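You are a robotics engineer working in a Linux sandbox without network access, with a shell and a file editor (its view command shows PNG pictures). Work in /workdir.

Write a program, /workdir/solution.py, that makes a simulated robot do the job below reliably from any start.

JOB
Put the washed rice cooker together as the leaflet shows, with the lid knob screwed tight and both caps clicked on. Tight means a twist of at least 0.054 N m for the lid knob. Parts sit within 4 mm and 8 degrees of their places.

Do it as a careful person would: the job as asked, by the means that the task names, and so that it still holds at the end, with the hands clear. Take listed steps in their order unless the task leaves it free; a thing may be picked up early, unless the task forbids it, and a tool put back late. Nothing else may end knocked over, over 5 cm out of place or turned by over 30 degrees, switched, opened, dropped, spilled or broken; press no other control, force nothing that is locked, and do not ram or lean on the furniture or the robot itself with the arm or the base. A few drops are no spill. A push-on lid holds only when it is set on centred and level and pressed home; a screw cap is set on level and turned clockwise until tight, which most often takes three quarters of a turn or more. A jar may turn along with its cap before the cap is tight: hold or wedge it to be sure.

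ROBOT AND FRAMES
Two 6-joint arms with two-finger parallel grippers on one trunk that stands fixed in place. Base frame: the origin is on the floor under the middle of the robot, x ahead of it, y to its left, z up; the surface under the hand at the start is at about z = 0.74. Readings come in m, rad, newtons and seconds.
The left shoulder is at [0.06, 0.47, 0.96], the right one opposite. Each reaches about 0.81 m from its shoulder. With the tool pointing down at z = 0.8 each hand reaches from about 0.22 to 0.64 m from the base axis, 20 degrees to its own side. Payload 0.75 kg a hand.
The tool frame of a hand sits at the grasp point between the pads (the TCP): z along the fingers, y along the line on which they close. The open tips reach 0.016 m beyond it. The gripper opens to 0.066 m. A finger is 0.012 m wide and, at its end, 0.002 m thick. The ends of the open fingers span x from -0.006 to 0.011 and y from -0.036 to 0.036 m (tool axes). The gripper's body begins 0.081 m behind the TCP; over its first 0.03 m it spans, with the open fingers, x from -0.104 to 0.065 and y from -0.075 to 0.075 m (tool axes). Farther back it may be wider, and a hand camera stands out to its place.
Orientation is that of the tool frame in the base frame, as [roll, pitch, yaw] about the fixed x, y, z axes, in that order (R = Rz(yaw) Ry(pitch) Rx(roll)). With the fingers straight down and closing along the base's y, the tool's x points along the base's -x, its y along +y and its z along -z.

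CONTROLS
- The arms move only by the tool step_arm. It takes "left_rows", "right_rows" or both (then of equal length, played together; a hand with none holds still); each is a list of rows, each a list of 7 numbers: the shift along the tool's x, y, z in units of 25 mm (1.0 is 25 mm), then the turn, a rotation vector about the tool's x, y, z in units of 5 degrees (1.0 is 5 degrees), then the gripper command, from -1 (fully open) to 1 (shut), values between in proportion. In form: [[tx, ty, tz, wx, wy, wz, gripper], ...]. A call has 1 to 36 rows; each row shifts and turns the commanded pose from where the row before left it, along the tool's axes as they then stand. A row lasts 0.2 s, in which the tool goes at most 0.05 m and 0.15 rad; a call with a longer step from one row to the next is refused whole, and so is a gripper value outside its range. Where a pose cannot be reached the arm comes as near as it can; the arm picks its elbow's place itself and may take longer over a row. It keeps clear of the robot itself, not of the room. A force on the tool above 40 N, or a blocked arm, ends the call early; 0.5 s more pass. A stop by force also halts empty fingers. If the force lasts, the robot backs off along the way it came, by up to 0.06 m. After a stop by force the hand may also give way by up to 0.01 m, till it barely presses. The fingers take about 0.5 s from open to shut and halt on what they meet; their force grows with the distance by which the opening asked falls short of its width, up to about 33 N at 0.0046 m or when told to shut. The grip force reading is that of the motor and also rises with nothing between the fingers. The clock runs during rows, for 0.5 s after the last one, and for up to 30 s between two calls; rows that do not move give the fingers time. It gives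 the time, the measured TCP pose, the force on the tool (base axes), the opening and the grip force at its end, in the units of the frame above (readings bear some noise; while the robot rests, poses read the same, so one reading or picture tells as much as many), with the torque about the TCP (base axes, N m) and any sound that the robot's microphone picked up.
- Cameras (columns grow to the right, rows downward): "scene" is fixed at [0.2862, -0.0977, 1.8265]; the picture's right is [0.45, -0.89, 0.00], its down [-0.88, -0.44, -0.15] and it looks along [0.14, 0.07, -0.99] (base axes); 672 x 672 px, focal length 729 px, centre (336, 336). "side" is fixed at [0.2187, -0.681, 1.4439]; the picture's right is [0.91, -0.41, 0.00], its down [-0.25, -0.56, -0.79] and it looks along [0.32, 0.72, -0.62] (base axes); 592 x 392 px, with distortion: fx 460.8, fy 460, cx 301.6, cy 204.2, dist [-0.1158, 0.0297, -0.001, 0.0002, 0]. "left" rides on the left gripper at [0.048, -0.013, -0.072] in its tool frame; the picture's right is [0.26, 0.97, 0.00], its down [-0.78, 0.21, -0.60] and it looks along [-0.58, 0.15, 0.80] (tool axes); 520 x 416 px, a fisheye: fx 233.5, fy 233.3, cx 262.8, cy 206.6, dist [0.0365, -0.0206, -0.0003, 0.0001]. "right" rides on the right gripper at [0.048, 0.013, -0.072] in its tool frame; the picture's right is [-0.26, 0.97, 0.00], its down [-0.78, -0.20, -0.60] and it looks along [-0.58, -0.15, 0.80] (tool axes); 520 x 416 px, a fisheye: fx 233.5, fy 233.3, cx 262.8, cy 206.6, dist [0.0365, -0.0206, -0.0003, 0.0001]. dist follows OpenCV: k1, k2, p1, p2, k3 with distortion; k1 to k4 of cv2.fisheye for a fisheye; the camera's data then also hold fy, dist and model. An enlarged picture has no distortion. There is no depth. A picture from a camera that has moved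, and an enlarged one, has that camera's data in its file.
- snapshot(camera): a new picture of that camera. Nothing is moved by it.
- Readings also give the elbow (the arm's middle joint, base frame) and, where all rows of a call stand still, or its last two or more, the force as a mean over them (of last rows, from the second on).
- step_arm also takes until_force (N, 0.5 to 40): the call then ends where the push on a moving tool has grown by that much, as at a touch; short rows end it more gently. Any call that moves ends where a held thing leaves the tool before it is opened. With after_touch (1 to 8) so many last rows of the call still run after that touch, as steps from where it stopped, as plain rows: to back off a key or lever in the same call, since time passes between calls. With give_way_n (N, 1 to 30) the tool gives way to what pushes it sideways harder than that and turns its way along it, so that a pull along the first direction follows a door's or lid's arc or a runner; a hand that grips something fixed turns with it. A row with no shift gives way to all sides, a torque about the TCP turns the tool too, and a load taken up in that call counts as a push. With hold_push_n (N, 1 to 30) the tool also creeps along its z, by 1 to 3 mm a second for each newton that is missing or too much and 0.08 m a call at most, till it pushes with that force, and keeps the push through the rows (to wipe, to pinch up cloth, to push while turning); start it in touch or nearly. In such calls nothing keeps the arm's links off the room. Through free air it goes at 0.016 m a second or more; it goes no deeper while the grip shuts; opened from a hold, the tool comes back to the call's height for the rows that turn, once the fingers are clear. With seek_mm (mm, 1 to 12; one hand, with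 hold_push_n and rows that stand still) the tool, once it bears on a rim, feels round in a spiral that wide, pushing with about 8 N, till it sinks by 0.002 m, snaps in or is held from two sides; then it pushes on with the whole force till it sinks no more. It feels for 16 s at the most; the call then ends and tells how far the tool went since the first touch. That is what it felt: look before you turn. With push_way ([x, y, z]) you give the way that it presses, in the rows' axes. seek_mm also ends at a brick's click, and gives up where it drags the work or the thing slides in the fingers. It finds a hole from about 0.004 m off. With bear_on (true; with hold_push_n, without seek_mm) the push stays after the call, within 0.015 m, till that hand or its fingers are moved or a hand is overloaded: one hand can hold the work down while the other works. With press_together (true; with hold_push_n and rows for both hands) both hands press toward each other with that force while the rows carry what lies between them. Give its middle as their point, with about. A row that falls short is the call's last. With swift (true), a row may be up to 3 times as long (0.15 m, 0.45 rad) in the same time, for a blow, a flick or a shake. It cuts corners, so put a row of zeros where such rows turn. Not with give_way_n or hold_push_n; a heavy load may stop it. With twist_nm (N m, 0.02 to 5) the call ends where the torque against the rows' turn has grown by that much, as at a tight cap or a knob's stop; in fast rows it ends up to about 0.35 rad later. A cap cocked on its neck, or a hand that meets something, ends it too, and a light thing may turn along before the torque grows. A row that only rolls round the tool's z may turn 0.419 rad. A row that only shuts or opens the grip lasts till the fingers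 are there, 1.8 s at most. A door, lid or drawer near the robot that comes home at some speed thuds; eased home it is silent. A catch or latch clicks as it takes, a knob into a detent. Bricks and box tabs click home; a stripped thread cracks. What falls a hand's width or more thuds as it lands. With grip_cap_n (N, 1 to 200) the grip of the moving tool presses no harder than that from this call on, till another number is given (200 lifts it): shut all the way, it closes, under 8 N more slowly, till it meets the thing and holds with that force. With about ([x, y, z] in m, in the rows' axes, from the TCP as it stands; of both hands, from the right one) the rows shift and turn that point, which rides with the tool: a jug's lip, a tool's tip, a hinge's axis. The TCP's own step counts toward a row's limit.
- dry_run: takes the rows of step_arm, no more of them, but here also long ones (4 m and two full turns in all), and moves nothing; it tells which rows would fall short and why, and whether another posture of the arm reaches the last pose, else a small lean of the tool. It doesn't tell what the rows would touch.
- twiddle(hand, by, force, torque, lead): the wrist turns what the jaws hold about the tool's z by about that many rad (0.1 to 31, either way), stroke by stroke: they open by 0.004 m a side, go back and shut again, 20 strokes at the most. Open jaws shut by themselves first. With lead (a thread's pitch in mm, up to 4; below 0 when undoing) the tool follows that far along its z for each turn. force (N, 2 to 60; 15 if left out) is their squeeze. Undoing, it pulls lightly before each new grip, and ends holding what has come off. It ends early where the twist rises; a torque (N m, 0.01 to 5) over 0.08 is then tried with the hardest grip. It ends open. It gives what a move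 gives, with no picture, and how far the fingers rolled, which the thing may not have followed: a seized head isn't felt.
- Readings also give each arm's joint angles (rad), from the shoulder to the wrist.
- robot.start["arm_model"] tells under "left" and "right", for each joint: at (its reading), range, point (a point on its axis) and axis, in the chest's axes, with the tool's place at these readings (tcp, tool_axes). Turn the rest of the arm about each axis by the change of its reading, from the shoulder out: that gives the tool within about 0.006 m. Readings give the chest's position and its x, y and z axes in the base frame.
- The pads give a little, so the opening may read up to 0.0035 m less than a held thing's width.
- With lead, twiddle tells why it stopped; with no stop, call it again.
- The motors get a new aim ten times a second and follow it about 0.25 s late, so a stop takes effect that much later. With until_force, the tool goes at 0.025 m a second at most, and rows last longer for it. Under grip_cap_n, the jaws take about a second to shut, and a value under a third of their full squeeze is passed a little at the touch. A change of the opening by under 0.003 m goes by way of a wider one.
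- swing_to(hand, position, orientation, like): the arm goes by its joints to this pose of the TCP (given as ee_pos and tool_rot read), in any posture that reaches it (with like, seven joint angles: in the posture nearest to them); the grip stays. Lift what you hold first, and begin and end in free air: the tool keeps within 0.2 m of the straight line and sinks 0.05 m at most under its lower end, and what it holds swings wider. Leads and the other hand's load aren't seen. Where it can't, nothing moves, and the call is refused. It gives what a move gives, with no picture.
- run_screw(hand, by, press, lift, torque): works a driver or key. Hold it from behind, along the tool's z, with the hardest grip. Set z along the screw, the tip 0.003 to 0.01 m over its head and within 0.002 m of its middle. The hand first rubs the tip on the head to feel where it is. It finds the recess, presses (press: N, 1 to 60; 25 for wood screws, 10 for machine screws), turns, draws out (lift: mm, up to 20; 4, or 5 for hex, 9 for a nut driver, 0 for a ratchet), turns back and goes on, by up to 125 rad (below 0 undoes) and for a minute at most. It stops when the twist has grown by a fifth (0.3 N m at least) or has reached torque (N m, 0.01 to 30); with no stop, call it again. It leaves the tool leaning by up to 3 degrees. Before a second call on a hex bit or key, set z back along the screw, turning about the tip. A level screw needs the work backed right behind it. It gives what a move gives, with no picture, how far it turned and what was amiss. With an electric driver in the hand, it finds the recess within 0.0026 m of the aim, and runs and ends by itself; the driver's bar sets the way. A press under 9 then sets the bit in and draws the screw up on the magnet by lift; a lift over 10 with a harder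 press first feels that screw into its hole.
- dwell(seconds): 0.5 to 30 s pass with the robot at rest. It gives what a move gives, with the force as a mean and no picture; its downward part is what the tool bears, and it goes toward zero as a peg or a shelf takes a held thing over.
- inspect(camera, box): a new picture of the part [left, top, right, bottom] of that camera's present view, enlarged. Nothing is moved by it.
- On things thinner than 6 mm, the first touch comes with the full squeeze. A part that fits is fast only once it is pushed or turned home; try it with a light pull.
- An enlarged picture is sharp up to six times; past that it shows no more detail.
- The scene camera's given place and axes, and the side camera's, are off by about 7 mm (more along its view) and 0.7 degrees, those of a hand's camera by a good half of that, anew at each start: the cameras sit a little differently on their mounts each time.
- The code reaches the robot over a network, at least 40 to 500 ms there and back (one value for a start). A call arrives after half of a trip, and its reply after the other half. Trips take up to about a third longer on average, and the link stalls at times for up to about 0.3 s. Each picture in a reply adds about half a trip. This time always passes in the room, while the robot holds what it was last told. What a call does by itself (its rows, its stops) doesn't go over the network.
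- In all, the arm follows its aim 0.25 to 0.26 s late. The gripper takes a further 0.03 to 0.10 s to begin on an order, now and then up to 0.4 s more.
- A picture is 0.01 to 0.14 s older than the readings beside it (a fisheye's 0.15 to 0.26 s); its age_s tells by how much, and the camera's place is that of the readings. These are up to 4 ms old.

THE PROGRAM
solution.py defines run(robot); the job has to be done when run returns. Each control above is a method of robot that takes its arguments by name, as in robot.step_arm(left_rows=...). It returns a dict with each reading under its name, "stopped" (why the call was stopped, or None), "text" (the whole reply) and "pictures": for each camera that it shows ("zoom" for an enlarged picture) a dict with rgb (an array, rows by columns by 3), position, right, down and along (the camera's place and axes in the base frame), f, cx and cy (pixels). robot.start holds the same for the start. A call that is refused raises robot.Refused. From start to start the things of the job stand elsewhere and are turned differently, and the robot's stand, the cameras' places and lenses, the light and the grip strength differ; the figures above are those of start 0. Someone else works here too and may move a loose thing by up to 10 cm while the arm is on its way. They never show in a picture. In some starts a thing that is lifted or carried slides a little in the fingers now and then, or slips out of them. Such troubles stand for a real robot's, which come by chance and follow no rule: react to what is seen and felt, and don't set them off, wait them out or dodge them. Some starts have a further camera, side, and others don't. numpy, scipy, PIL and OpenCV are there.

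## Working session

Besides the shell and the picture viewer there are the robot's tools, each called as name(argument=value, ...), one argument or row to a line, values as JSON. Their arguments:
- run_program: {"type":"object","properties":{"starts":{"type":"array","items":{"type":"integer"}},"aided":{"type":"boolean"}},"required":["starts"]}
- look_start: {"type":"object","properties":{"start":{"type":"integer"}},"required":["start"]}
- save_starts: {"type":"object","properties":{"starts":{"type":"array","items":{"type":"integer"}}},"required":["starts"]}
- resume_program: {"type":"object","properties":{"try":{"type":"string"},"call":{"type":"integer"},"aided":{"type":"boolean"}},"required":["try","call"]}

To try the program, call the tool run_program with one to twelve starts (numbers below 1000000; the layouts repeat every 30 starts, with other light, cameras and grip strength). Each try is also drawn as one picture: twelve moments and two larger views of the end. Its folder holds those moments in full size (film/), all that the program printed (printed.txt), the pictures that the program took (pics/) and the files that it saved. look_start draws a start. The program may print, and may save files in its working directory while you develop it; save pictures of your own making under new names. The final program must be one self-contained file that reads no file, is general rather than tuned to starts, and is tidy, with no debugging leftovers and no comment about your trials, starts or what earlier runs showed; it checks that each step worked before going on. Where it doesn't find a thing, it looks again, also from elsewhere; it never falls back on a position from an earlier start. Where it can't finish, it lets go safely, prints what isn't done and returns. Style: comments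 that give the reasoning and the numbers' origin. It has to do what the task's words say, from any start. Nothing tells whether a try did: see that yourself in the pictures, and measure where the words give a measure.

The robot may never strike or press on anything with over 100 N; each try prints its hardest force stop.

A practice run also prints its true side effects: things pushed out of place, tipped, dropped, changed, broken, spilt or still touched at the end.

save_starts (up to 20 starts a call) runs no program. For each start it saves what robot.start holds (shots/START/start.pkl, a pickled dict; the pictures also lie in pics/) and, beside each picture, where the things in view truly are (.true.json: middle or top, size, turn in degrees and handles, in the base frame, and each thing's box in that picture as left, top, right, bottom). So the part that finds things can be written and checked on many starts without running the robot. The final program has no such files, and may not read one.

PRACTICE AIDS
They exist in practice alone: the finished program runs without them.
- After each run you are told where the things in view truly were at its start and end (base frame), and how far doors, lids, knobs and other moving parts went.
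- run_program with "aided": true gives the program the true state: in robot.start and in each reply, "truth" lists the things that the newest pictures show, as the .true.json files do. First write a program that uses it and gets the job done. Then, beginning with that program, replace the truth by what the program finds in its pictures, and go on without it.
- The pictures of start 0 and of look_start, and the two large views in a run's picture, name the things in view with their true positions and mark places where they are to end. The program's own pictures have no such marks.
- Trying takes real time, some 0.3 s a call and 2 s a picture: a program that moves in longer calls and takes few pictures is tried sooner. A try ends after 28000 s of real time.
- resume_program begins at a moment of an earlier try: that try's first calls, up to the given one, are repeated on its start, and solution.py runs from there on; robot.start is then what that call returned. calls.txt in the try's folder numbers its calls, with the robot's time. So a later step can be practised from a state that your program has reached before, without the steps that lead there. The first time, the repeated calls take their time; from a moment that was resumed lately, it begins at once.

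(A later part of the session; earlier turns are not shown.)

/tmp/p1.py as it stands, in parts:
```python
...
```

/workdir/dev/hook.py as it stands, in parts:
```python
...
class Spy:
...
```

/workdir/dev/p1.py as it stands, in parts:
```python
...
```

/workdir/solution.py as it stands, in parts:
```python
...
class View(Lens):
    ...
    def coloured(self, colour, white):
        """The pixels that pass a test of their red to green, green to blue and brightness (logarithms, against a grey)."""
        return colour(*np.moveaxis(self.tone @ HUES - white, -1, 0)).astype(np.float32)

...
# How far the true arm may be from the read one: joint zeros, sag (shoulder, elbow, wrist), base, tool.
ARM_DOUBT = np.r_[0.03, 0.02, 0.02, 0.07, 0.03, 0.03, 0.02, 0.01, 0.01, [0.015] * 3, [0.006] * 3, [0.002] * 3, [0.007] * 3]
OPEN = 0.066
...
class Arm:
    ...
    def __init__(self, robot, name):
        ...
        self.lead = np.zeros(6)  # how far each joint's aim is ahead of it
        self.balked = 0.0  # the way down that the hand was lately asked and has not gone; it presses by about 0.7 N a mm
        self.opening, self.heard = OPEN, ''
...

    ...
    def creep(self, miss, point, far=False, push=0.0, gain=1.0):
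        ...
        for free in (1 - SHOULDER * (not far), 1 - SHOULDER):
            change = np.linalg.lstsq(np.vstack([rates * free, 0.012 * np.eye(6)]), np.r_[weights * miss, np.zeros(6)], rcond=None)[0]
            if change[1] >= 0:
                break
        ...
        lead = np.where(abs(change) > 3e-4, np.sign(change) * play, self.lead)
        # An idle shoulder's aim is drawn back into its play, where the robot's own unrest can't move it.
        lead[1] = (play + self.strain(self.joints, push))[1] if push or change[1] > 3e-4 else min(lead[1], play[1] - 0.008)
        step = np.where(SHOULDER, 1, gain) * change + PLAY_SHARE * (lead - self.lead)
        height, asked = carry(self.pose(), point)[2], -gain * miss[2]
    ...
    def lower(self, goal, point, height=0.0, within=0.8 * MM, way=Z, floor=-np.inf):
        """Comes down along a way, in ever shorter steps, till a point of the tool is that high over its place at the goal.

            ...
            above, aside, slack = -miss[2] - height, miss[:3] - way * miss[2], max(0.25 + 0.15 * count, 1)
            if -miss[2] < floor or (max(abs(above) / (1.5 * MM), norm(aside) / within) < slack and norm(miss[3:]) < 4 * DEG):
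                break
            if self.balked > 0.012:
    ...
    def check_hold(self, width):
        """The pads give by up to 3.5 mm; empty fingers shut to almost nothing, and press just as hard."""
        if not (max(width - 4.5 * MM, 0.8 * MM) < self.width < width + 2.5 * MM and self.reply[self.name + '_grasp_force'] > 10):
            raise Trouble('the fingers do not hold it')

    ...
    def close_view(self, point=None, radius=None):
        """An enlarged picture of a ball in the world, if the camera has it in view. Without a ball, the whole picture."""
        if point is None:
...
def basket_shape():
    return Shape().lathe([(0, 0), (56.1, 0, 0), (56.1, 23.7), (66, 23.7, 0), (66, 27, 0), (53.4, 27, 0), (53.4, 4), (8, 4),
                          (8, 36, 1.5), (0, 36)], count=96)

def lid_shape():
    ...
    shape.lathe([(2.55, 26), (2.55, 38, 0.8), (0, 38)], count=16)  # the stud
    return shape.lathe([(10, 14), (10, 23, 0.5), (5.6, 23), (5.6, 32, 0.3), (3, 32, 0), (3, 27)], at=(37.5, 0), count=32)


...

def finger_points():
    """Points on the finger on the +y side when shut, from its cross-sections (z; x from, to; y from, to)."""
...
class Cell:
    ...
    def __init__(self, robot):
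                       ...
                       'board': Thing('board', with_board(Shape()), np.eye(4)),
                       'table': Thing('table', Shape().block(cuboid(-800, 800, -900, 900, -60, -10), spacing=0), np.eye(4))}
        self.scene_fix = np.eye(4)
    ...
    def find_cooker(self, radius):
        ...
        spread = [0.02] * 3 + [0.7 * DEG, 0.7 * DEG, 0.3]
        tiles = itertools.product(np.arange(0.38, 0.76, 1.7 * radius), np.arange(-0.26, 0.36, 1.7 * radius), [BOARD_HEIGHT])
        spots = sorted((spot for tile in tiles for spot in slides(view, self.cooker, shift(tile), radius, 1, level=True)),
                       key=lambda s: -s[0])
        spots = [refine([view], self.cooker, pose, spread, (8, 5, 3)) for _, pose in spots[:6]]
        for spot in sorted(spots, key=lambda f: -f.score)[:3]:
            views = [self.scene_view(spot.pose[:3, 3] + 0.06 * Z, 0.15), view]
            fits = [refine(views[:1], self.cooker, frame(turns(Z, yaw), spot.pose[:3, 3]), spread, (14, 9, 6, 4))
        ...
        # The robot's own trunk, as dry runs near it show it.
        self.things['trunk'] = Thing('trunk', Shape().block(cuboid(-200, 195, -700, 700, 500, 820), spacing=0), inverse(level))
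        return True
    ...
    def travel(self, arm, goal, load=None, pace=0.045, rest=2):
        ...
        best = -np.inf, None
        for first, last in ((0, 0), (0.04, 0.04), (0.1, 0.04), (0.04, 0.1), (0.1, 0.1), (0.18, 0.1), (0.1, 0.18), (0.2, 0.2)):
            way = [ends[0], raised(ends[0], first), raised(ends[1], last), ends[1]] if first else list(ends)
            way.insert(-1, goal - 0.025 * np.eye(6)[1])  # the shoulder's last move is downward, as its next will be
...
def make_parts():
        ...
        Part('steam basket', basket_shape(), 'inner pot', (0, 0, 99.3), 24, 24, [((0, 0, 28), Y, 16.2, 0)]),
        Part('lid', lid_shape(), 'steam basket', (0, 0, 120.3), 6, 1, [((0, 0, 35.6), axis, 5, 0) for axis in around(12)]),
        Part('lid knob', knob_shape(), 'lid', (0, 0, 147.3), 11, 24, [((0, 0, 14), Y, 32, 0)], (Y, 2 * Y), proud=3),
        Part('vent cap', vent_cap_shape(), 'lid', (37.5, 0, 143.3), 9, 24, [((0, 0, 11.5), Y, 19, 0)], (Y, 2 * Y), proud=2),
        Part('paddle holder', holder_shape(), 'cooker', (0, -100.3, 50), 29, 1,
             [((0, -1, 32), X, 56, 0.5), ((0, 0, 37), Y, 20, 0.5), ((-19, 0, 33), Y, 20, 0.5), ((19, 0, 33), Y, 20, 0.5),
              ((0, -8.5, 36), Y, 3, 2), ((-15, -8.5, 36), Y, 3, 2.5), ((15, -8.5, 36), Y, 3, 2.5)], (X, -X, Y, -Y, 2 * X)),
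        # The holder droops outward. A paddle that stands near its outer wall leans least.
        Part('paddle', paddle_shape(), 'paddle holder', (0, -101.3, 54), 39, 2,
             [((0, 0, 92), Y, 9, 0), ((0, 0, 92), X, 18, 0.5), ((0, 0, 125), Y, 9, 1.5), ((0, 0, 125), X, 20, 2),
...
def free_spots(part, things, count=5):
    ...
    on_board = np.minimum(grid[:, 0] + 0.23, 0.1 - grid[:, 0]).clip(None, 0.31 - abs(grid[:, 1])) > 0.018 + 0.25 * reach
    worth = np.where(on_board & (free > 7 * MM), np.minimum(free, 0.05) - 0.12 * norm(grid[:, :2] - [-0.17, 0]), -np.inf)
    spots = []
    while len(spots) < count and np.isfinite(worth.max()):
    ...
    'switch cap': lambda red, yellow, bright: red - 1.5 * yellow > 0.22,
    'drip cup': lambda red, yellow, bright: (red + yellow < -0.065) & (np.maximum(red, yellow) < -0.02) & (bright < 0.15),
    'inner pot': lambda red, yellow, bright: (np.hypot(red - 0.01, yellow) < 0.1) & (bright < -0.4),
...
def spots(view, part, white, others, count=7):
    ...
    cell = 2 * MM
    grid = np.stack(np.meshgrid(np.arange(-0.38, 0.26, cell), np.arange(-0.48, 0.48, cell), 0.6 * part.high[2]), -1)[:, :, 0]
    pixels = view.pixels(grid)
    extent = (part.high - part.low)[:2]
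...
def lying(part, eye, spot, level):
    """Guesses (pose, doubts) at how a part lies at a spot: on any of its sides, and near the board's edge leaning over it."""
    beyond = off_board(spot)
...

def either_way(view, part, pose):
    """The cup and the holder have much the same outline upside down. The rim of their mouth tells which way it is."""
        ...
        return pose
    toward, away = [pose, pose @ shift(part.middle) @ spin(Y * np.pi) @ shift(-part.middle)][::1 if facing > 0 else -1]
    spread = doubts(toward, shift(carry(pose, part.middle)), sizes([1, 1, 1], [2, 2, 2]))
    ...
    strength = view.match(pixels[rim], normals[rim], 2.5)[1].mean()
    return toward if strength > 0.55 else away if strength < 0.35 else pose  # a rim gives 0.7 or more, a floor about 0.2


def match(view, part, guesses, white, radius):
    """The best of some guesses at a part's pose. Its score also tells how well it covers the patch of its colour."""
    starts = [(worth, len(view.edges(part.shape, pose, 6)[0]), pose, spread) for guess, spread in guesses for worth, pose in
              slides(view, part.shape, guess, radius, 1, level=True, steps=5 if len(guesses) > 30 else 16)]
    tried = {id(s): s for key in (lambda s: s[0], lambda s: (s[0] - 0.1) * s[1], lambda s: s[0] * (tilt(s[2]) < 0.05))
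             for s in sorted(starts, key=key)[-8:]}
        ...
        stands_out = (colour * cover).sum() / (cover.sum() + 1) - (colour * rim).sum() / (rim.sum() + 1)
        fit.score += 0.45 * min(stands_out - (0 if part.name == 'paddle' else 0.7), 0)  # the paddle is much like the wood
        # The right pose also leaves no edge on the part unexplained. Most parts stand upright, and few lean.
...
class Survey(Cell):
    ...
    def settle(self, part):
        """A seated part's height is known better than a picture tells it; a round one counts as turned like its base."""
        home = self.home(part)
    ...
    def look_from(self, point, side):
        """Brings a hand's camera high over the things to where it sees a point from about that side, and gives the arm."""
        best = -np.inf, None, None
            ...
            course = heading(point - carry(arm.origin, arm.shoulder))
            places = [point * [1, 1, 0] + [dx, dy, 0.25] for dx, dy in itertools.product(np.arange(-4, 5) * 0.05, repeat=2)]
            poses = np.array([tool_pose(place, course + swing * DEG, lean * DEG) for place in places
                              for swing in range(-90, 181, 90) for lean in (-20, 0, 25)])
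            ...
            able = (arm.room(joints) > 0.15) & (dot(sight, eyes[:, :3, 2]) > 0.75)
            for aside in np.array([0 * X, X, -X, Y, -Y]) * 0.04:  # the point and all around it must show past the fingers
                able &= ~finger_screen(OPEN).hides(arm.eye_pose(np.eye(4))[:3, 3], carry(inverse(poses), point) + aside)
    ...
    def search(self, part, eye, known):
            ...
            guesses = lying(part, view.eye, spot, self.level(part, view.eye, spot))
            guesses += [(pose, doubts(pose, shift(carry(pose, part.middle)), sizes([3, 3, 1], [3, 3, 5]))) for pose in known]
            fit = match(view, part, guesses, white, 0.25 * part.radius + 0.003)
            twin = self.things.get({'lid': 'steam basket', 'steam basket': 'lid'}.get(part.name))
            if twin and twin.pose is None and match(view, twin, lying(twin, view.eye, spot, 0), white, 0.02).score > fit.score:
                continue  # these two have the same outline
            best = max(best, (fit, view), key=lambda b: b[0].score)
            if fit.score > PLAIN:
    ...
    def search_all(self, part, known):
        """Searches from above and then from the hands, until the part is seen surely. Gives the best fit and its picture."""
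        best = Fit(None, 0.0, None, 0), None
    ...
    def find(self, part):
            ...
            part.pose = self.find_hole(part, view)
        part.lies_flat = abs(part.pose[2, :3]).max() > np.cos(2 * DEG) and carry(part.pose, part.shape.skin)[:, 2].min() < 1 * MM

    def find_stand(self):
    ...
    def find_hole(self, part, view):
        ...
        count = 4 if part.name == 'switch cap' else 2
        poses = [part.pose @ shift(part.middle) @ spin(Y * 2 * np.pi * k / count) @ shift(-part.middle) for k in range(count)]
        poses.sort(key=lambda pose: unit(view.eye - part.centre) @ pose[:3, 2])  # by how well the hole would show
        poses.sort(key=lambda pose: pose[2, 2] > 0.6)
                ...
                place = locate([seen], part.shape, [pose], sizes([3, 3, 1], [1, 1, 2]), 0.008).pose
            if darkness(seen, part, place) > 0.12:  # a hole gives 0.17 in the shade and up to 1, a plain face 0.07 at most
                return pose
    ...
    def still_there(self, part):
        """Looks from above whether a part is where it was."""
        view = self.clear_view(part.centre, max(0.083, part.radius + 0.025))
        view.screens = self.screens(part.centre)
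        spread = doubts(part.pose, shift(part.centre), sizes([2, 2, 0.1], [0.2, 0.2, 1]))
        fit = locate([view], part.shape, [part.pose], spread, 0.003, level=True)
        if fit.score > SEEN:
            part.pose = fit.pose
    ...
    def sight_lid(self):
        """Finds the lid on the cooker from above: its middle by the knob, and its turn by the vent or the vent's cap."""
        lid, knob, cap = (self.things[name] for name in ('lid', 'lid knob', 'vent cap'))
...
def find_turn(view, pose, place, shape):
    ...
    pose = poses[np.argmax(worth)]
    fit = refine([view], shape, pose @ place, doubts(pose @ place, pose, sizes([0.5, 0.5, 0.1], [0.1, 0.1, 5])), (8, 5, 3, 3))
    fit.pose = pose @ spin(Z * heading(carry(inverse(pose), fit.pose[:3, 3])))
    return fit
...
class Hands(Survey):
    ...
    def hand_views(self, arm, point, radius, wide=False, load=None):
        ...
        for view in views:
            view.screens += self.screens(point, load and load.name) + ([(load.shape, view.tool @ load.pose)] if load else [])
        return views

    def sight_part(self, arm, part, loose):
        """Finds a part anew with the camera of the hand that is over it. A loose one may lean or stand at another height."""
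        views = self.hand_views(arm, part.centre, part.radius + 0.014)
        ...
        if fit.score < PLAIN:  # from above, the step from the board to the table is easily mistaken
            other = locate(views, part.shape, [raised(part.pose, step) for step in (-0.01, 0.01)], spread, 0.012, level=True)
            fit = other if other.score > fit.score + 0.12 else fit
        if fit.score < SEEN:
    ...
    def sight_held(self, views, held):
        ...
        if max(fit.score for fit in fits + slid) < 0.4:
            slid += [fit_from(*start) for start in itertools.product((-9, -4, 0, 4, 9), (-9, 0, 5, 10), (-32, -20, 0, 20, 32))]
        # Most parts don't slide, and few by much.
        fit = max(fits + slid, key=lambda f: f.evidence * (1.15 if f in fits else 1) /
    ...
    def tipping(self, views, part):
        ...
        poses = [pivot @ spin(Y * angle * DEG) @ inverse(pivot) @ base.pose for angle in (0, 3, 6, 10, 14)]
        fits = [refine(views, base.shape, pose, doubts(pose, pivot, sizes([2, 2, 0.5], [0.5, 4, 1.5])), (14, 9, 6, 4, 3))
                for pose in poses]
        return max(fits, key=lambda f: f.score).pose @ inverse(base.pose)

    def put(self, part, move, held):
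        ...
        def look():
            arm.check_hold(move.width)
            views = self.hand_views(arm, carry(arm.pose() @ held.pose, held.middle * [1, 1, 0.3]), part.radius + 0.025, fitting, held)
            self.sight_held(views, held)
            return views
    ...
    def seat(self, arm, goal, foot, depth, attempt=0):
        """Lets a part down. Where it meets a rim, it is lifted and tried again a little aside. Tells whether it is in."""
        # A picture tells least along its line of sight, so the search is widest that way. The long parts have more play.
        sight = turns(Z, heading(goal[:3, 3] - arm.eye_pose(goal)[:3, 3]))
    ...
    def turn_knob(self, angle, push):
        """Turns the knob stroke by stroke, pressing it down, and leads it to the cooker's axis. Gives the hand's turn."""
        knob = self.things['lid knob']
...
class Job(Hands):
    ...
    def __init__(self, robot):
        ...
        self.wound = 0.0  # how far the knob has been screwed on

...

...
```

```bash
cd /workdir && cat dev/sim.py; ulimit -v 3500000; time timeout 500 python3 dev/sim.py 2>&1 | cut -c1-260 | tail -32
```

```text
exec(open('/workdir/dev/b2.py').read())
from truth import truth
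LONG={'pot':'inner pot','basket':'steam basket','lid':'lid','cup':'drip cup','holder':'paddle holder','paddle':'paddle','knob':'lid knob','vent':'vent cap','switch':'switch cap'}
PARTS=make_parts()
def true_pose(part,t,c):
    R=turns(Z,(t['yaw']+90)*DEG);tl=t['tilt']*DEG
    if t['tilt']==90: R=R@turn((X if part.name=='paddle holder' else Y)*tl)
    elif t['tilt']>5: R=turn(Y*tl*(1 if part.name=='lid' else -1))@R
    return frame(R,np.array(t['centre'])-c-R@part.middle)
def layout(n):
    d=truth(n);c=np.r_[np.array(d['cooker']['centre'][:2])-[-.015,.011],.75]
    ce=Cell(Fake(pickle.load(open(f'/workdir/shots/{n}/start.pkl','rb'))))
    for a in ce.arms: a.base=shift(-c);a.set_errors(a.errors)
    for p in PARTS:
        k=[k for k in LONG if LONG[k]==p.name][0];ce.things[p.name]=p.at(true_pose(p,d[k],c))
    ce.things['stand']=Thing('stand',stand_shape(),shift([-.16,-.276,0]))
    ce.things['trunk']=Thing('trunk', Shape().block(cuboid(-200, 195, -700, 700, 500, 820), spacing=0),ce.arms[0].base)
    return ce
def desc(m):
    f=lambda T:'%d@%d'%((np.pi-tilt(T))/DEG,heading(T[:3,2])/DEG)
    return f"{m.arm.name[0].upper()}w{m.width*1e3:.0f}:{f(m.pick)}>{f(m.drop)}({m.cost:.0f})"
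if __name__=='__main__':
    print([(p.name,p.grasps.shape[:2]) for p in PARTS])
    for n in [int(a) for a in sys.argv[1:]] or range(30):
        ce=layout(n);s=f'{n}';t=time.time()
        for p in PARTS:
            p=ce.things[p.name];ms=plan(ce.arms,p,ce.obstacles(p.name),shift(Z*p.proud)@p.home);s+=f' |{p.name.split()[-1][:3]} '+(' '.join(desc(m) for m in ms) or 'NONE');p.pose=p.home
        print(s,'%.0fs'%(time.time()-t),flush=True)
[('switch cap', (576, 2)), ('drip cup', (416, 2)), ('inner pot', (26, 24)), ('steam basket', (32, 24)), ('lid', (518, 1)), ('lid knob', (96, 24)), ('vent cap', (96, 24)), ('paddle holder', (210, 1)), ('paddle', (450, 2))]
0 |cap Lw26:22@161>67@0(7) |cup Lw40:0@0>0@0(0) |pot Lw7:12@-105>12@-75(1) |bas Lw16:22@-90>22@-45(1) |lid Rw5:34@-15>45@74(3) Lw5:30@-90>30@0(1) |kno Lw32:15@6>75@14(4) |cap Rw19:22@116>22@59(1) Lw19:30@-15>30@0(3) |hol Rw56:22@-168>22@90(3) |pad Rw9:30@180>3
1 |cap Lw26:20@55>30@0(1) |cup Lw40:15@-79>15@-90(1) |pot Lw7:12@-60>12@-45(1) |bas Lw16:30@-107>30@-45(2) |lid Rw5:52@54>52@44(4) |kno Rw32:38@-114>52@29(3) |cap NONE |hol Rw56:37@-94>37@90(5) |pad Rw9:37@180>37@0(3) 2s
2 |cap Lw26:15@24>15@0(1) |cup Lw40:15@-124>15@-90(2) |pot Lw7:12@-60>12@-45(1) |bas Lw16:30@-90>30@-45(2) |lid Rw5:52@84>52@29(4) |kno Lw32:37@-72>37@-45(3) |cap NONE |hol Rw56:37@87>37@90(4) |pad Rw9:37@180>37@0(3) 3s
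3 |cap Lw26:45@-29>45@0(6) |cup Lw40:0@0>0@0(0) |pot Lw7:12@-120>12@-90(1) |bas Lw16:15@29>15@-45(0) |lid Rw5:47@66>52@44(4) |kno Lw32:15@-96>15@-45(0) |cap Lw19:22@-25>22@0(1) |hol Rw56:37@-36>37@90(3) |pad Rw9:45@180>45@0(3) 1s
4 |cap Rw26:15@71>15@0(1) |cup Lw40:15@-84>15@-90(0) |pot Lw7:12@14>12@-45(1) |bas Lw16:30@-105>30@-45(2) |lid Rw5:30@44>30@45(1) |kno Rw32:30@-21>30@45(2) |cap Lw19:52@-92>52@-90(7) |hol Rw56:15@74>15@90(1) |pad Rw9:22@0>22@0(1) 1s
5 |cap Lw26:15@1>15@0(1) |cup Lw40:37@-106>37@-90(5) |pot Lw7:12@14>12@-45(1) |bas Lw16:30@-112>30@-45(2) |lid Rw5:15@8>15@119(1) Lw5:30@-135>30@-45(1) |kno Rw32:7@152>30@45(1) |cap Rw19:0@0>0@0(0) Lw19:52@-15>52@-90(7) |hol Rw56:15@-99>15@90(2) |pad Rw9:22@0>
6 |cap Lw26:30@-18>30@0(5) |cup Lw40:0@0>0@0(0) |pot Lw7:12@-120>12@-90(1) |bas Lw16:15@-91>15@-45(1) |lid Rw5:22@90>22@59(1) Lw5:15@0>15@-75(0) |kno Lw32:15@-54>15@-45(0) |cap Lw19:22@-97>22@0(1) |hol Rw56:37@-64>37@90(4) |pad Rw9:45@180>45@0(3) 2s
7 |cap Lw26:15@-141>15@0(1) |cup Lw40:15@-97>15@-90(1) |pot Lw7:12@-60>12@-45(1) |bas Lw16:30@-90>30@-45(2) |lid Rw5:22@28>22@74(1) Lw5:30@-120>30@-29(1) |kno Lw32:25@-66>30@-45(1) |cap NONE |hol Rw56:37@12>37@90(4) |pad Rw9:37@180>37@0(3) 4s
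8 |cap Rw26:37@-5>37@0(5) |cup Rw40:7@128>7@45(0) Lw3:30@-45>30@0(4) |pot Lw7:39@0>39@-59(4) |bas Lw16:45@45>45@-45(4) |lid Rw5:52@-9>52@59(5) |kno Lw32:52@5>52@-45(4) |cap NONE |hol Rw56:52@7>52@90(8) |pad Rw9:45@0>45@0(4) 2s
9 |cap Rw26:37@169>37@0(7) |cup Lw40:15@-48>15@-90(1) |pot Lw7:12@-59>12@-45(1) |bas Lw16:30@-90>30@-45(2) |lid Rw5:30@14>30@135(3) Lw5:37@-75>37@-15(2) |kno Lw32:30@2>30@-45(2) |cap NONE |hol Rw56:0@-117>0@-30(2) Lw56:37@-30>52@-120(5) Rw56:37@59>37@90(4) |pa
10 |cap Lw26:15@-105>15@0(1) |cup Lw40:15@-66>15@-90(0) |pot Lw7:12@14>12@-45(1) |bas Lw16:30@-105>30@-45(2) |lid Rw5:30@-3>30@29(1) |kno Rw32:30@-48>30@45(2) |cap Lw19:52@-110>52@-90(6) |hol Rw56:15@-115>15@90(1) |pad Rw9:22@0>22@0(1) 1s
11 |cap Lw26:15@36>15@0(3) |cup Lw40:22@-6>22@-90(2) |pot Lw7:12@-60>12@-45(1) |bas Lw16:30@-90>30@-45(2) |lid Rw5:7@71>7@-30(0) Lw5:37@-45>37@-60(2) |kno Rw32:52@-46>52@45(4) |cap Rw19:7@59>7@59(0) Lw19:60@-15>60@-90(9) |hol Rw20:13@-7>37@0(2) Rw56:37@90>37@9
12 |cap Lw26:15@-76>15@0(1) |cup Lw40:15@-74>15@-90(0) |pot Lw7:12@14>12@-45(1) |bas Lw16:30@-105>30@-45(2) |lid Rw5:30@-36>30@45(1) |kno Lw32:16@-99>30@-45(1) |cap Lw19:52@-108>52@-90(7) |hol Rw56:15@78>15@90(1) |pad Rw9:22@0>22@0(1) 1s
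13 |cap Rw26:37@-120>37@0(6) |cup Lw40:15@9>15@-90(1) |pot Lw7:12@-62>12@-45(1) |bas Lw16:30@-90>30@-45(2) |lid Rw5:44@50>52@29(4) |kno Lw32:37@-51>37@-45(3) |cap Lw19:0@0>0@0(0) Lw19:60@14>60@-90(9) |hol Rw20:0@0>0@0(1) Rw56:37@-14>37@90(4) |pad Rw9:37@180>37
14 |cap Rw26:37@29>37@0(9) |cup Lw40:15@-89>15@-90(1) |pot Lw7:12@-60>12@-45(1) |bas Lw16:30@40>30@-45(2) |lid Rw5:60@-9>60@75(7) Lw5:52@-90>52@14(4) |kno Lw32:8@-69>30@-45(1) |cap NONE |hol Rw20:0@0>0@0(1) Rw56:37@-14>37@90(4) |pad Rw9:37@180>37@0(3) 6s
15 |cap Lw26:15@-65>15@0(1) |cup Lw40:22@-92>22@-90(1) |pot Lw7:12@-60>12@-45(1) |bas Lw16:30@-90>30@-45(2) |lid Rw5:52@51>52@44(4) |kno Lw32:30@11>30@-45(2) |cap NONE |hol Rw20:7@83>7@29(1) Rw56:37@120>37@90(4) |pad Rw9:37@180>37@0(3) 3s
16 |cap Lw26:22@-27>15@0(1) |cup Rw24:30@0>30@59(3) Lw40:15@-30>15@-90(1) |pot Lw7:12@-60>12@-45(1) |bas Lw16:30@39>30@-45(2) |lid Rw5:52@59>52@59(4) |kno Lw32:30@-99>30@-45(2) |cap NONE |hol Rw20:7@24>7@75(1) Rw56:37@-14>37@90(4) |pad Rw9:37@180>37@0(3) 3s
17 |cap Lw26:15@-94>15@0(1) |cup Lw40:15@-106>15@-90(0) |pot Lw7:12@9>12@-45(1) |bas Lw16:30@-105>30@-45(2) |lid Rw5:37@-10>37@75(2) |kno Rw32:30@83>30@45(2) |cap Rw19:52@163>52@90(9) |hol Rw56:15@85>15@90(1) |pad Rw9:22@0>22@0(1) 1s
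18 |cap Lw26:22@156>67@0(7) |cup Lw40:0@0>0@0(0) |pot Lw7:12@-120>12@-90(1) |bas Lw16:15@-79>15@-45(0) |lid Rw5:30@31>30@119(2) Lw5:22@-75>22@15(1) |kno Lw32:21@-70>30@-45(1) |cap Lw19:22@-179>22@0(2) |hol Rw56:30@-162>30@90(5) |pad Rw9:45@180>45@0(3) 2s
19 |cap Lw26:30@-25>30@0(4) |cup Lw3:22@-78>22@0(3) |pot Lw7:32@-34>32@-19(3) |bas Lw16:37@-105>37@-30(3) |lid Rw5:60@44>60@44(7) |kno Lw32:45@-38>45@-29(3) |cap NONE |hol Rw56:7@-21>7@75(1) Rw20:60@-14>60@0(8) |pad Rw9:52@0>52@0(5) 2s
20 |cap Lw26:15@13>15@0(1) |cup Lw40:15@-76>15@-90(1) |pot Lw7:12@-60>12@-45(1) |bas Lw16:30@-90>30@-45(2) |lid Rw5:52@-22>52@44(4) |kno Rw32:52@-44>52@45(4) |cap NONE |hol Rw56:37@-154>37@90(4) |pad Rw9:37@180>37@0(3) 3s
21 |cap Lw26:22@-24>22@0(2) |cup Lw40:30@-138>30@-90(2) |pot Lw7:19@-22>19@-7(2) |bas Lw16:30@-75>30@-30(2) |lid Rw5:37@41>37@44(3) Lw5:37@29>37@-60(2) |kno Lw32:37@50>37@-30(2) |cap NONE |hol Lw20:60@-91>60@0(10) |pad Rw9:75@0>75@0(10) 3s
22 |cap Rw26:15@29>15@0(1) |cup Rw40:7@55>7@90(0) Lw40:15@-90>15@-90(0) |pot Lw7:12@14>12@-45(1) |bas Lw16:30@19>30@-45(2) |lid Rw5:30@66>30@45(1) |kno Rw32:30@128>30@45(2) |cap Rw19:0@0>0@0(1) Lw19:52@-29>52@-90(7) |hol Rw56:7@160>7@90(3) |pad Rw9:22@0>22@0(1
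23 |cap Rw26:30@150>30@0(3) |cup Lw40:0@0>0@0(0) |pot Lw7:12@-105>12@-75(1) |bas Lw16:22@-90>22@-45(1) |lid Rw5:22@50>22@-45(1) Rw5:37@105>37@45(3) |kno Lw32:37@-68>37@-45(2) |cap Lw19:30@-104>30@0(3) |hol Rw56:22@-15>22@90(2) |pad Rw9:30@180>30@0(2) 2s
24 |cap Lw26:15@-7>15@0(1) |cup Lw40:15@-33>15@-90(1) |pot Lw7:12@-59>12@-45(1) |bas Lw16:30@-90>30@-45(2) |lid Rw5:37@46>45@-30(4) Lw5:37@-45>37@-75(2) |kno Lw32:30@-46>30@-45(3) |cap NONE |hol Rw20:60@-85>60@0(9) |pad Rw9:37@180>37@0(3) 4s
25 |cap Lw26:15@1>15@0(1) |cup Lw40:32@-45>22@-90(1) |pot Lw7:12@-60>12@-45(1) |bas Lw16:30@-103>30@-45(2) |lid Rw5:52@-21>52@59(4) |kno Rw32:34@-113>52@45(4) |cap NONE |hol Rw20:0@0>0@0(1) Rw56:37@-14>37@90(4) |pad Rw9:37@180>37@0(3) 3s
26 |cap Rw15:22@-106>22@29(3) Lw26:15@-60>15@0(1) |cup Lw40:15@-56>15@-90(1) |pot Lw7:12@-60>12@-45(1) |bas Lw16:30@-90>30@-45(2) |lid Rw5:22@5>22@105(2) Rw5:52@-30>52@59(4) |kno Lw32:15@-104>30@-45(1) |cap Lw19:33@-143>67@-90(8) |hol Rw20:0@0>0@0(1) Rw56:37@1
27 |cap Rw15:7@-39>7@45(2) Lw26:15@-45>15@0(1) |cup Lw3:30@-71>30@0(4) |pot Lw7:12@-60>12@-45(1) |bas Lw16:30@-103>30@-45(2) |lid Rw5:52@69>52@59(4) |kno Lw32:30@-24>30@-45(1) |cap NONE |hol Rw56:37@-69>37@90(4) |pad Rw9:37@180>37@0(3) 4s
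28 |cap Rw26:37@72>37@0(8) |cup Lw40:30@-45>22@-90(1) |pot Lw7:12@-60>12@-45(1) |bas Lw16:30@-90>30@-45(2) |lid Rw5:52@-34>52@59(4) |kno Lw32:30@-3>30@-45(1) |cap Rw19:15@42>15@59(1) Lw19:60@-15>60@-90(9) |hol Rw56:7@-64>7@165(1) Rw56:37@-14>37@90(4) |pad Rw9:
29 |cap Lw26:15@-60>15@0(1) |cup Lw40:15@-27>15@-90(0) |pot Lw7:12@14>12@-45(1) |bas Lw16:30@30>30@-45(1) |lid Rw5:37@-51>37@90(4) |kno Rw32:30@-52>30@45(2) |cap Rw19:52@-58>52@90(7) |hol Rw20:38@-166>60@0(6) |pad Rw9:22@0>22@0(1) 1s
real	1m25.927s
user	1m22.850s
sys	0m0.193s
```

```bash
cd /workdir && cat > /tmp/e.py <<'E'
exec(open('/workdir/dev/p1.py').read())
sub('30_view','"""The pixels that pass a test of their red to green, green to blue and brightness (logarithms, against a grey)."""','"""The pixels that pass a test of red to green, green to blue and brightness (logarithms, against a grey)."""')
sub('40_arm',"ARM_DOUBT = np.r_[0.03, 0.02, 0.02, 0.07, 0.03, 0.03, 0.02, 0.01, 0.01, [0.015] * 3, [0.006] * 3, [0.002] * 3, [0.007] * 3]",
"ARM_DOUBT = np.r_[0.03, 0.02, 0.02, 0.07, 0.03, 0.03, 0.02, 0.01, 0.01, np.repeat([0.015, 0.006, 0.002, 0.007], 3)]")
sub('40_arm',"# the way down that the hand was lately asked and has not gone; it presses by about 0.7 N a mm","# the way down that the hand was asked and has not gone; it presses by 0.7 N a mm")
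sub('40_arm',"""            change = np.linalg.lstsq(np.vstack([rates * free, 0.012 * np.eye(6)]), np.r_[weights * miss, np.zeros(6)], rcond=None)[0]
""","""            damped = np.vstack([rates * free, 0.012 * np.eye(6)])
            change = np.linalg.lstsq(damped, np.r_[weights * miss, np.zeros(6)], rcond=None)[0]
""")
sub('40_arm',"""        # An idle shoulder's aim is drawn back into its play, where the robot's own unrest can't move it.
        lead[1] = (play + self.strain(self.joints, push))[1] if push or change[1] > 3e-4 else min(lead[1], play[1] - 0.008)
""","""        if push or change[1] > 3e-4:
            lead[1] = (play + self.strain(self.joints, push))[1]
        else:  # an idle shoulder's aim is drawn back into its play, where the robot's own unrest can't move it
            lead[1] = min(lead[1], play[1] - 0.008)
""")
sub('40_arm',"Comes down along a way, in ever shorter steps, till a point of the tool is that high over its place at the goal.","Comes down along a way, in ever shorter steps, till a point of the tool is that high over its goal.")
sub('40_arm',"""            if -miss[2] < floor or (max(abs(above) / (1.5 * MM), norm(aside) / within) < slack and norm(miss[3:]) < 4 * DEG):
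""","""            near = max(abs(above) / (1.5 * MM), norm(aside) / within) < slack and norm(miss[3:]) < 4 * DEG
            if near or -miss[2] < floor:
""")
sub('40_arm',"""        if not (max(width - 4.5 * MM, 0.8 * MM) < self.width < width + 2.5 * MM and self.reply[self.name + '_grasp_force'] > 10):
""","""        apart = max(width - 4.5 * MM, 0.8 * MM) < self.width < width + 2.5 * MM
        if not apart or self.reply[self.name + '_grasp_force'] < 10:
""")
sub('40_arm',"An enlarged picture of a ball in the world, if the camera has it in view. Without a ball, the whole picture.","An enlarged picture of a ball in the world, if it is in view. Without a ball, the whole picture.")
sub('50_things',"""(66, 27, 0), (53.4, 27, 0), (53.4, 4), (8, 4),
                          (8, 36, 1.5)""","""(66, 27, 0), (53.4, 27, 0), (53.4, 4),
                          (8, 4), (8, 36, 1.5)""")
sub('50_things',"""    return shape.lathe([(10, 14), (10, 23, 0.5), (5.6, 23), (5.6, 32, 0.3), (3, 32, 0), (3, 27)], at=(37.5, 0), count=32)
""","""    vent = [(10, 14), (10, 23, 0.5), (5.6, 23), (5.6, 32, 0.3), (3, 32, 0), (3, 27)]
    return shape.lathe(vent, at=(37.5, 0), count=32)
""")
sub('55_room',"""def finger_points():""","""def slab(name, *ends, pose=np.eye(4)):
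    \"\"\"A block that is only there to be kept clear of.\"\"\"
    return Thing(name, Shape().block(cuboid(*ends), spacing=0), pose)


def finger_points():""")
sub('60_cell',"Thing('table', Shape().block(cuboid(-800, 800, -900, 900, -60, -10), spacing=0), np.eye(4))","slab('table', -800, 800, -900, 900, -60, -10)")
sub('60_cell',"Thing('trunk', Shape().block(cuboid(-200, 195, -700, 700, 500, 820), spacing=0), inverse(level))","slab('trunk', -200, 195, -700, 700, 500, 820, pose=inverse(level))")
sub('90_job',"Thing('unknown', Shape().block(cuboid(-300, 200, -400, 400, 0, 150), spacing=0), np.eye(4))","slab('unknown', -300, 200, -400, 400, 0, 150)  # all that may stand on the board")
sub('60_cell',"""        tiles = itertools.product(np.arange(0.38, 0.76, 1.7 * radius), np.arange(-0.26, 0.36, 1.7 * radius), [BOARD_HEIGHT])
        spots = sorted((spot for tile in tiles for spot in slides(view, self.cooker, shift(tile), radius, 1, level=True)),
                       key=lambda s: -s[0])
        spots = [refine([view], self.cooker, pose, spread, (8, 5, 3)) for _, pose in spots[:6]]
        for spot in sorted(spots, key=lambda f: -f.score)[:3]:
""","""        tiles = [shift((x, y, BOARD_HEIGHT)) for x in np.arange(0.38, 0.76, 1.7 * radius)
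                 for y in np.arange(-0.26, 0.36, 1.7 * radius)]
        starts = [start for tile in tiles for start in slides(view, self.cooker, tile, radius, 1, level=True)]
        starts.sort(key=lambda s: -s[0])
        rough = [refine([view], self.cooker, pose, spread, (8, 5, 3)) for _, pose in starts[:6]]
        for spot in sorted(rough, key=lambda f: -f.score)[:3]:
""")
sub('60_cell',"""        for first, last in ((0, 0), (0.04, 0.04), (0.1, 0.04), (0.04, 0.1), (0.1, 0.1), (0.18, 0.1), (0.1, 0.18), (0.2, 0.2)):
""","""        for first, last in np.array([(0, 0), (4, 4), (10, 4), (4, 10), (10, 10), (18, 10), (10, 18), (20, 20)]) * 0.01:
""")
sub('70_plan',"""(0, 0, 120.3), 6, 1, [((0, 0, 35.6), axis, 5, 0) for axis in around(12)]),""","""(0, 0, 120.3), 6, 1,
             [((0, 0, 35.6), axis, 5, 0) for axis in around(12)]),""")
sub('70_plan',"""9, 24, [((0, 0, 11.5), Y, 19, 0)], (Y, 2 * Y), proud=2),""","""9, 24,
             [((0, 0, 11.5), Y, 19, 0)], (Y, 2 * Y), proud=2),""")
sub('70_plan',"""             [((0, -1, 32), X, 56, 0.5), ((0, 0, 37), Y, 20, 0.5), ((-19, 0, 33), Y, 20, 0.5), ((19, 0, 33), Y, 20, 0.5),
              ((0, -8.5, 36), Y, 3, 2), ((-15, -8.5, 36), Y, 3, 2.5), ((15, -8.5, 36), Y, 3, 2.5)], (X, -X, Y, -Y, 2 * X)),
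""","""             [((0, -1, 32), X, 56, 0.5), ((0, 0, 37), Y, 20, 0.5), ((-19, 0, 33), Y, 20, 0.5),
              ((19, 0, 33), Y, 20, 0.5), ((0, -8.5, 36), Y, 3, 2), ((-15, -8.5, 36), Y, 3, 2.5),
              ((15, -8.5, 36), Y, 3, 2.5)], (X, -X, Y, -Y, 2 * X)),
""")
sub('70_plan',"""    worth = np.where(on_board & (free > 7 * MM), np.minimum(free, 0.05) - 0.12 * norm(grid[:, :2] - [-0.17, 0]), -np.inf)
""","""    worth = np.minimum(free, 0.05) - 0.12 * norm(grid[:, :2] - [-0.17, 0])
    worth[~on_board | (free < 7 * MM)] = -np.inf
""")
sub('74_find',"""(red + yellow < -0.065) & (np.maximum(red, yellow) < -0.02) & (bright < 0.15),""","""(red + yellow < -0.065) & (red < -0.02) & (yellow < -0.02) & (bright < 0.15),""")
sub('74_find',"""    'drip cup': lambda red, yellow, bright: (red + yellow < -0.065) & (red < -0.02) & (yellow < -0.02) & (bright < 0.15),""","""    'drip cup': lambda red, yellow, bright: (np.maximum(red, yellow) < -0.02) & (red + yellow < -0.065) & (
        bright < 0.15),""")
sub('74_find',"""    grid = np.stack(np.meshgrid(np.arange(-0.38, 0.26, cell), np.arange(-0.48, 0.48, cell), 0.6 * part.high[2]), -1)[:, :, 0]
""","""    grid = np.dstack(np.meshgrid(np.arange(-0.38, 0.26, cell), np.arange(-0.48, 0.48, cell), 0.6 * part.high[2]))
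""")
sub('74_find',"Guesses (pose, doubts) at how a part lies at a spot: on any of its sides, and near the board's edge leaning over it.","Guesses (pose, doubts) at how a part lies at a spot: on any of its sides, or leaning over the board's edge.")
sub('74_find',"""    return toward if strength > 0.55 else away if strength < 0.35 else pose  # a rim gives 0.7 or more, a floor about 0.2
""","""    return toward if strength > 0.55 else away if strength < 0.35 else pose  # a rim gives over 0.7, a floor 0.2
""")
sub('74_find',"""    starts = [(worth, len(view.edges(part.shape, pose, 6)[0]), pose, spread) for guess, spread in guesses for worth, pose in
              slides(view, part.shape, guess, radius, 1, level=True, steps=5 if len(guesses) > 30 else 16)]
""","""    fineness = 5 if len(guesses) > 30 else 16
    starts = [(worth, len(view.edges(part.shape, pose, 6)[0]), pose, spread) for guess, spread in guesses
              for worth, pose in slides(view, part.shape, guess, radius, 1, level=True, steps=fineness)]
""")
sub('74_find',"""(0 if part.name == 'paddle' else 0.7), 0)  # the paddle is much like the wood""","""0.7 * (part.name != 'paddle'), 0)  # the paddle is much like the wood""")
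sub('75_survey',"A seated part's height is known better than a picture tells it; a round one counts as turned like its base.","A seated part's height is known better than a picture tells it. A round one is turned like its base.")
sub('75_survey',"Brings a hand's camera high over the things to where it sees a point from about that side, and gives the arm.","Brings a hand's camera high over the things to see a point from about that side, and gives the arm.")
sub('75_survey',"""            places = [point * [1, 1, 0] + [dx, dy, 0.25] for dx, dy in itertools.product(np.arange(-4, 5) * 0.05, repeat=2)]
""","""            places = point * [1, 1, 0] + [(0.05 * i, 0.05 * j, 0.25) for i in range(-4, 5) for j in range(-4, 5)]
""")
sub('75_survey',"# the point and all around it must show past the fingers","# it must show well clear of the fingers")
sub('75_survey',"""            guesses += [(pose, doubts(pose, shift(carry(pose, part.middle)), sizes([3, 3, 1], [3, 3, 5]))) for pose in known]
""","""            guesses += [(pose, doubts(pose, shift(carry(pose, part.middle)), sizes([3, 3, 1], [3, 3, 5])))
                        for pose in known]
""")
sub('75_survey',"""            if twin and twin.pose is None and match(view, twin, lying(twin, view.eye, spot, 0), white, 0.02).score > fit.score:
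                continue  # these two have the same outline
""","""            if twin and twin.pose is None:  # these two have the same outline
                if match(view, twin, lying(twin, view.eye, spot, 0), white, 0.02).score > fit.score:
                    continue
""")
sub('75_survey',"Searches from above and then from the hands, until the part is seen surely. Gives the best fit and its picture.","Searches from above and then from the hands, till the part is seen surely. Gives the fit and its picture.")
sub('75_survey',"""        part.lies_flat = abs(part.pose[2, :3]).max() > np.cos(2 * DEG) and carry(part.pose, part.shape.skin)[:, 2].min() < 1 * MM
""","""        lowest = carry(part.pose, part.shape.skin)[:, 2].min()
        part.lies_flat = lowest < 1 * MM and abs(part.pose[2, :3]).max() > np.cos(2 * DEG)
""")
sub('75_survey',"""        poses = [part.pose @ shift(part.middle) @ spin(Y * 2 * np.pi * k / count) @ shift(-part.middle) for k in range(count)]
""","""        poses = [rolled(part, part.pose, 2 * np.pi * k / count) for k in range(count)]
""")
sub('74_find',"""pose @ shift(part.middle) @ spin(Y * np.pi) @ shift(-part.middle)]""","""rolled(part, pose, np.pi)]""")
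sub('74_find',"""def either_way(""","""def rolled(part, pose, angle):
    return pose @ shift(part.middle) @ spin(Y * angle) @ shift(-part.middle)


def either_way(""")
sub('75_survey',"# a hole gives 0.17 in the shade and up to 1, a plain face 0.07 at most","# a hole gives 0.17 (in the shade) to 1, a plain face under 0.08")
sub('75_survey',"Finds the lid on the cooker from above: its middle by the knob, and its turn by the vent or the vent's cap.","Finds the lid on the cooker from above: its middle by the knob, and its turn by the vent or its cap.")
sub('75_survey',"""    fit = refine([view], shape, pose @ place, doubts(pose @ place, pose, sizes([0.5, 0.5, 0.1], [0.1, 0.1, 5])), (8, 5, 3, 3))
""","""    spread = doubts(pose @ place, pose, sizes([0.5, 0.5, 0.1], [0.1, 0.1, 5]))
    fit = refine([view], shape, pose @ place, spread, (8, 5, 3, 3))
""")
sub('80_hands',"""            view.screens += self.screens(point, load and load.name) + ([(load.shape, view.tool @ load.pose)] if load else [])
""","""            view.screens += self.screens(point, load and load.name)
            view.screens += [(load.shape, view.tool @ load.pose)] if load else []
""")
sub('80_hands',"Finds a part anew with the camera of the hand that is over it. A loose one may lean or stand at another height.","Finds a part anew with the camera of the hand over it. A loose one may lean or stand at another height.")
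sub('80_hands',"""            other = locate(views, part.shape, [raised(part.pose, step) for step in (-0.01, 0.01)], spread, 0.012, level=True)
""","""            guesses = [raised(part.pose, step) for step in (-0.01, 0.01)]
            other = locate(views, part.shape, guesses, spread, 0.012, level=True)
""")
sub('80_hands',"""            slid += [fit_from(*start) for start in itertools.product((-9, -4, 0, 4, 9), (-9, 0, 5, 10), (-32, -20, 0, 20, 32))]
""","""            starts = itertools.product((-9, -4, 0, 4, 9), (-9, 0, 5, 10), (-32, -20, 0, 20, 32))
            slid += [fit_from(*start) for start in starts]
""")
sub('80_hands',"""        fits = [refine(views, base.shape, pose, doubts(pose, pivot, sizes([2, 2, 0.5], [0.5, 4, 1.5])), (14, 9, 6, 4, 3))
                for pose in poses]
""","""        spread = sizes([2, 2, 0.5], [0.5, 4, 1.5])
        fits = [refine(views, base.shape, pose, doubts(pose, pivot, spread), (14, 9, 6, 4, 3)) for pose in poses]
""")
sub('80_hands',"""            views = self.hand_views(arm, carry(arm.pose() @ held.pose, held.middle * [1, 1, 0.3]), part.radius + 0.025, fitting, held)
""","""            low = carry(arm.pose() @ held.pose, held.middle * [1, 1, 0.3])
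            views = self.hand_views(arm, low, part.radius + 0.025, fitting, held)
""")
sub('80_hands',"Lets a part down. Where it meets a rim, it is lifted and tried again a little aside. Tells whether it is in.","Lets a part down. If it meets a rim, it is lifted and tried again a little aside. Tells whether it is in.")
sub('80_hands',"# A picture tells least along its line of sight, so the search is widest that way. The long parts have more play.","# A picture tells least along its line of sight, so the search is widest that way. Long parts have more play.")
sub('80_hands',"Turns the knob stroke by stroke, pressing it down, and leads it to the cooker's axis. Gives the hand's turn.","Turns the knob stroke by stroke under a push, and leads it to the cooker's axis. Gives the hand's turn.")
sub('90_job',"""                angle, push = -np.clip(max(THREAD - self.wound + 5 * DEG, (self.wound - THREAD) / 2), 15 * DEG, 330 * DEG), 6
""","""                left = max(THREAD - self.wound + 5 * DEG, (self.wound - THREAD) / 2)
                angle, push = -np.clip(left, 15 * DEG, 330 * DEG), 6
""")
E
python3 /tmp/e.py; python3 dev/build.py; awk 'length>120{print FNR": "$0}' solution.py; python3 - <<'E'
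import numpy as np
a=np.dstack(np.meshgrid(np.arange(3),np.arange(4),0.5));print(a.shape)
E
```

```text
(4, 3, 3)
```

```bash
cd /workdir && cat > /tmp/e.py <<'E'
exec(open('/workdir/dev/p1.py').read())
sub('75_survey',"""        view = self.clear_view(part.centre, max(0.083, part.radius + 0.025))
        view.screens = self.screens(part.centre)
""","""        view = self.clear_view(part.centre, max(0.083, part.radius + 0.025))
        if view is None:
            return False
        view.screens = self.screens(part.centre)
""")
sub('90_job',"""            except (Trouble, self.robot.Refused, np.linalg.LinAlgError) as trouble:
""","""            except self.mishaps as trouble:
""")
sub('90_job',"""        self.wound = 0.0  # how far the knob has been screwed on
""","""        self.wound = 0.0  # how far the knob has been screwed on
        self.mishaps = Trouble, robot.Refused, ValueError, cv2.error  # the last two: a picture that yields no fit
""")
sub('90_job',"""            except Trouble:
                pass
        for arm in self.arms:""","""            except self.mishaps:
                pass
        for arm in self.arms:""")
sub('90_job',"""                except Trouble:
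                    pass""","""                except self.mishaps:
                    pass""")
sub('90_job',"except (Trouble, robot.Refused) as trouble:","except job.mishaps as trouble:")
sub('90_job',"with contextlib.suppress(Trouble):","with contextlib.suppress(*self.mishaps):")
E
python3 /tmp/e.py; python3 dev/build.py; python3 -c "
import numpy as np; print(issubclass(np.linalg.LinAlgError,ValueError))
import solution"; tail -50 solution.py
```

```text
True
        """Fits all parts, then takes up any that failed or has left its place. Gives the names of those not done."""
        done = {'cooker': True}
        for part in self.parts:
            done[part.name] = done[part.base] and self.fit(part, self.check)
        self.check_cooker()
        for part in self.parts:
            shows = part.name not in ('inner pot', 'steam basket', 'lid')
            if done[part.base] and (not done[part.name] or shows and self.strayed(part)):
                done[part.name] = self.fit(part, self.find)
        return [name for name in done if not done[name]]

    def recover(self):
        """Sets down what a hand still holds where it came from, and frees both hands."""
        if self.in_hand:
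            arm, held, origin = self.in_hand
            self.in_hand = None
            try:
                arm.check_hold(arm.width)
                tool = origin @ inverse(held.pose)
                arm.line(raised(arm.pose(), held.depth + 0.01), pace=0.012)
                stood = held.name == 'paddle' and tilt(origin) < 0.3
                self.come_over(arm, raised(tool, 0.02 + (held.depth if stood else held.radius)), held)
                if stood:  # it came from its stand, and would fall beside it
                    any(self.seat(arm, tool, held.pose[:3, 3], 0.032, attempt) for attempt in range(3))
                else:
                    arm.sink(raised(tool, 1 * MM), PAD, np.inf)  # by feel, as it may hang askew
            except self.mishaps:
                pass
        for arm in self.arms:
            for _ in range(3):
                try:
                    if not self.parked(arm):
                        arm.set_fingers(arm.width + 0.008)
                        arm.line(backed(arm.pose(), 0.04), pace=0.012)
                        self.park(arm)
                    break
                except self.mishaps:
                    pass


def run(robot):
    job = Job(robot)
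    try:
        job.prepare()
        left = job.work()
    except job.mishaps as trouble:
        print(f'Stopped: {trouble}.')
        left = [part.name for part in job.parts if not job.seated(part)]
    job.recover()
    print('Not done: ' + ', '.join(left) + '.' if left else 'The rice cooker is put together.')
```

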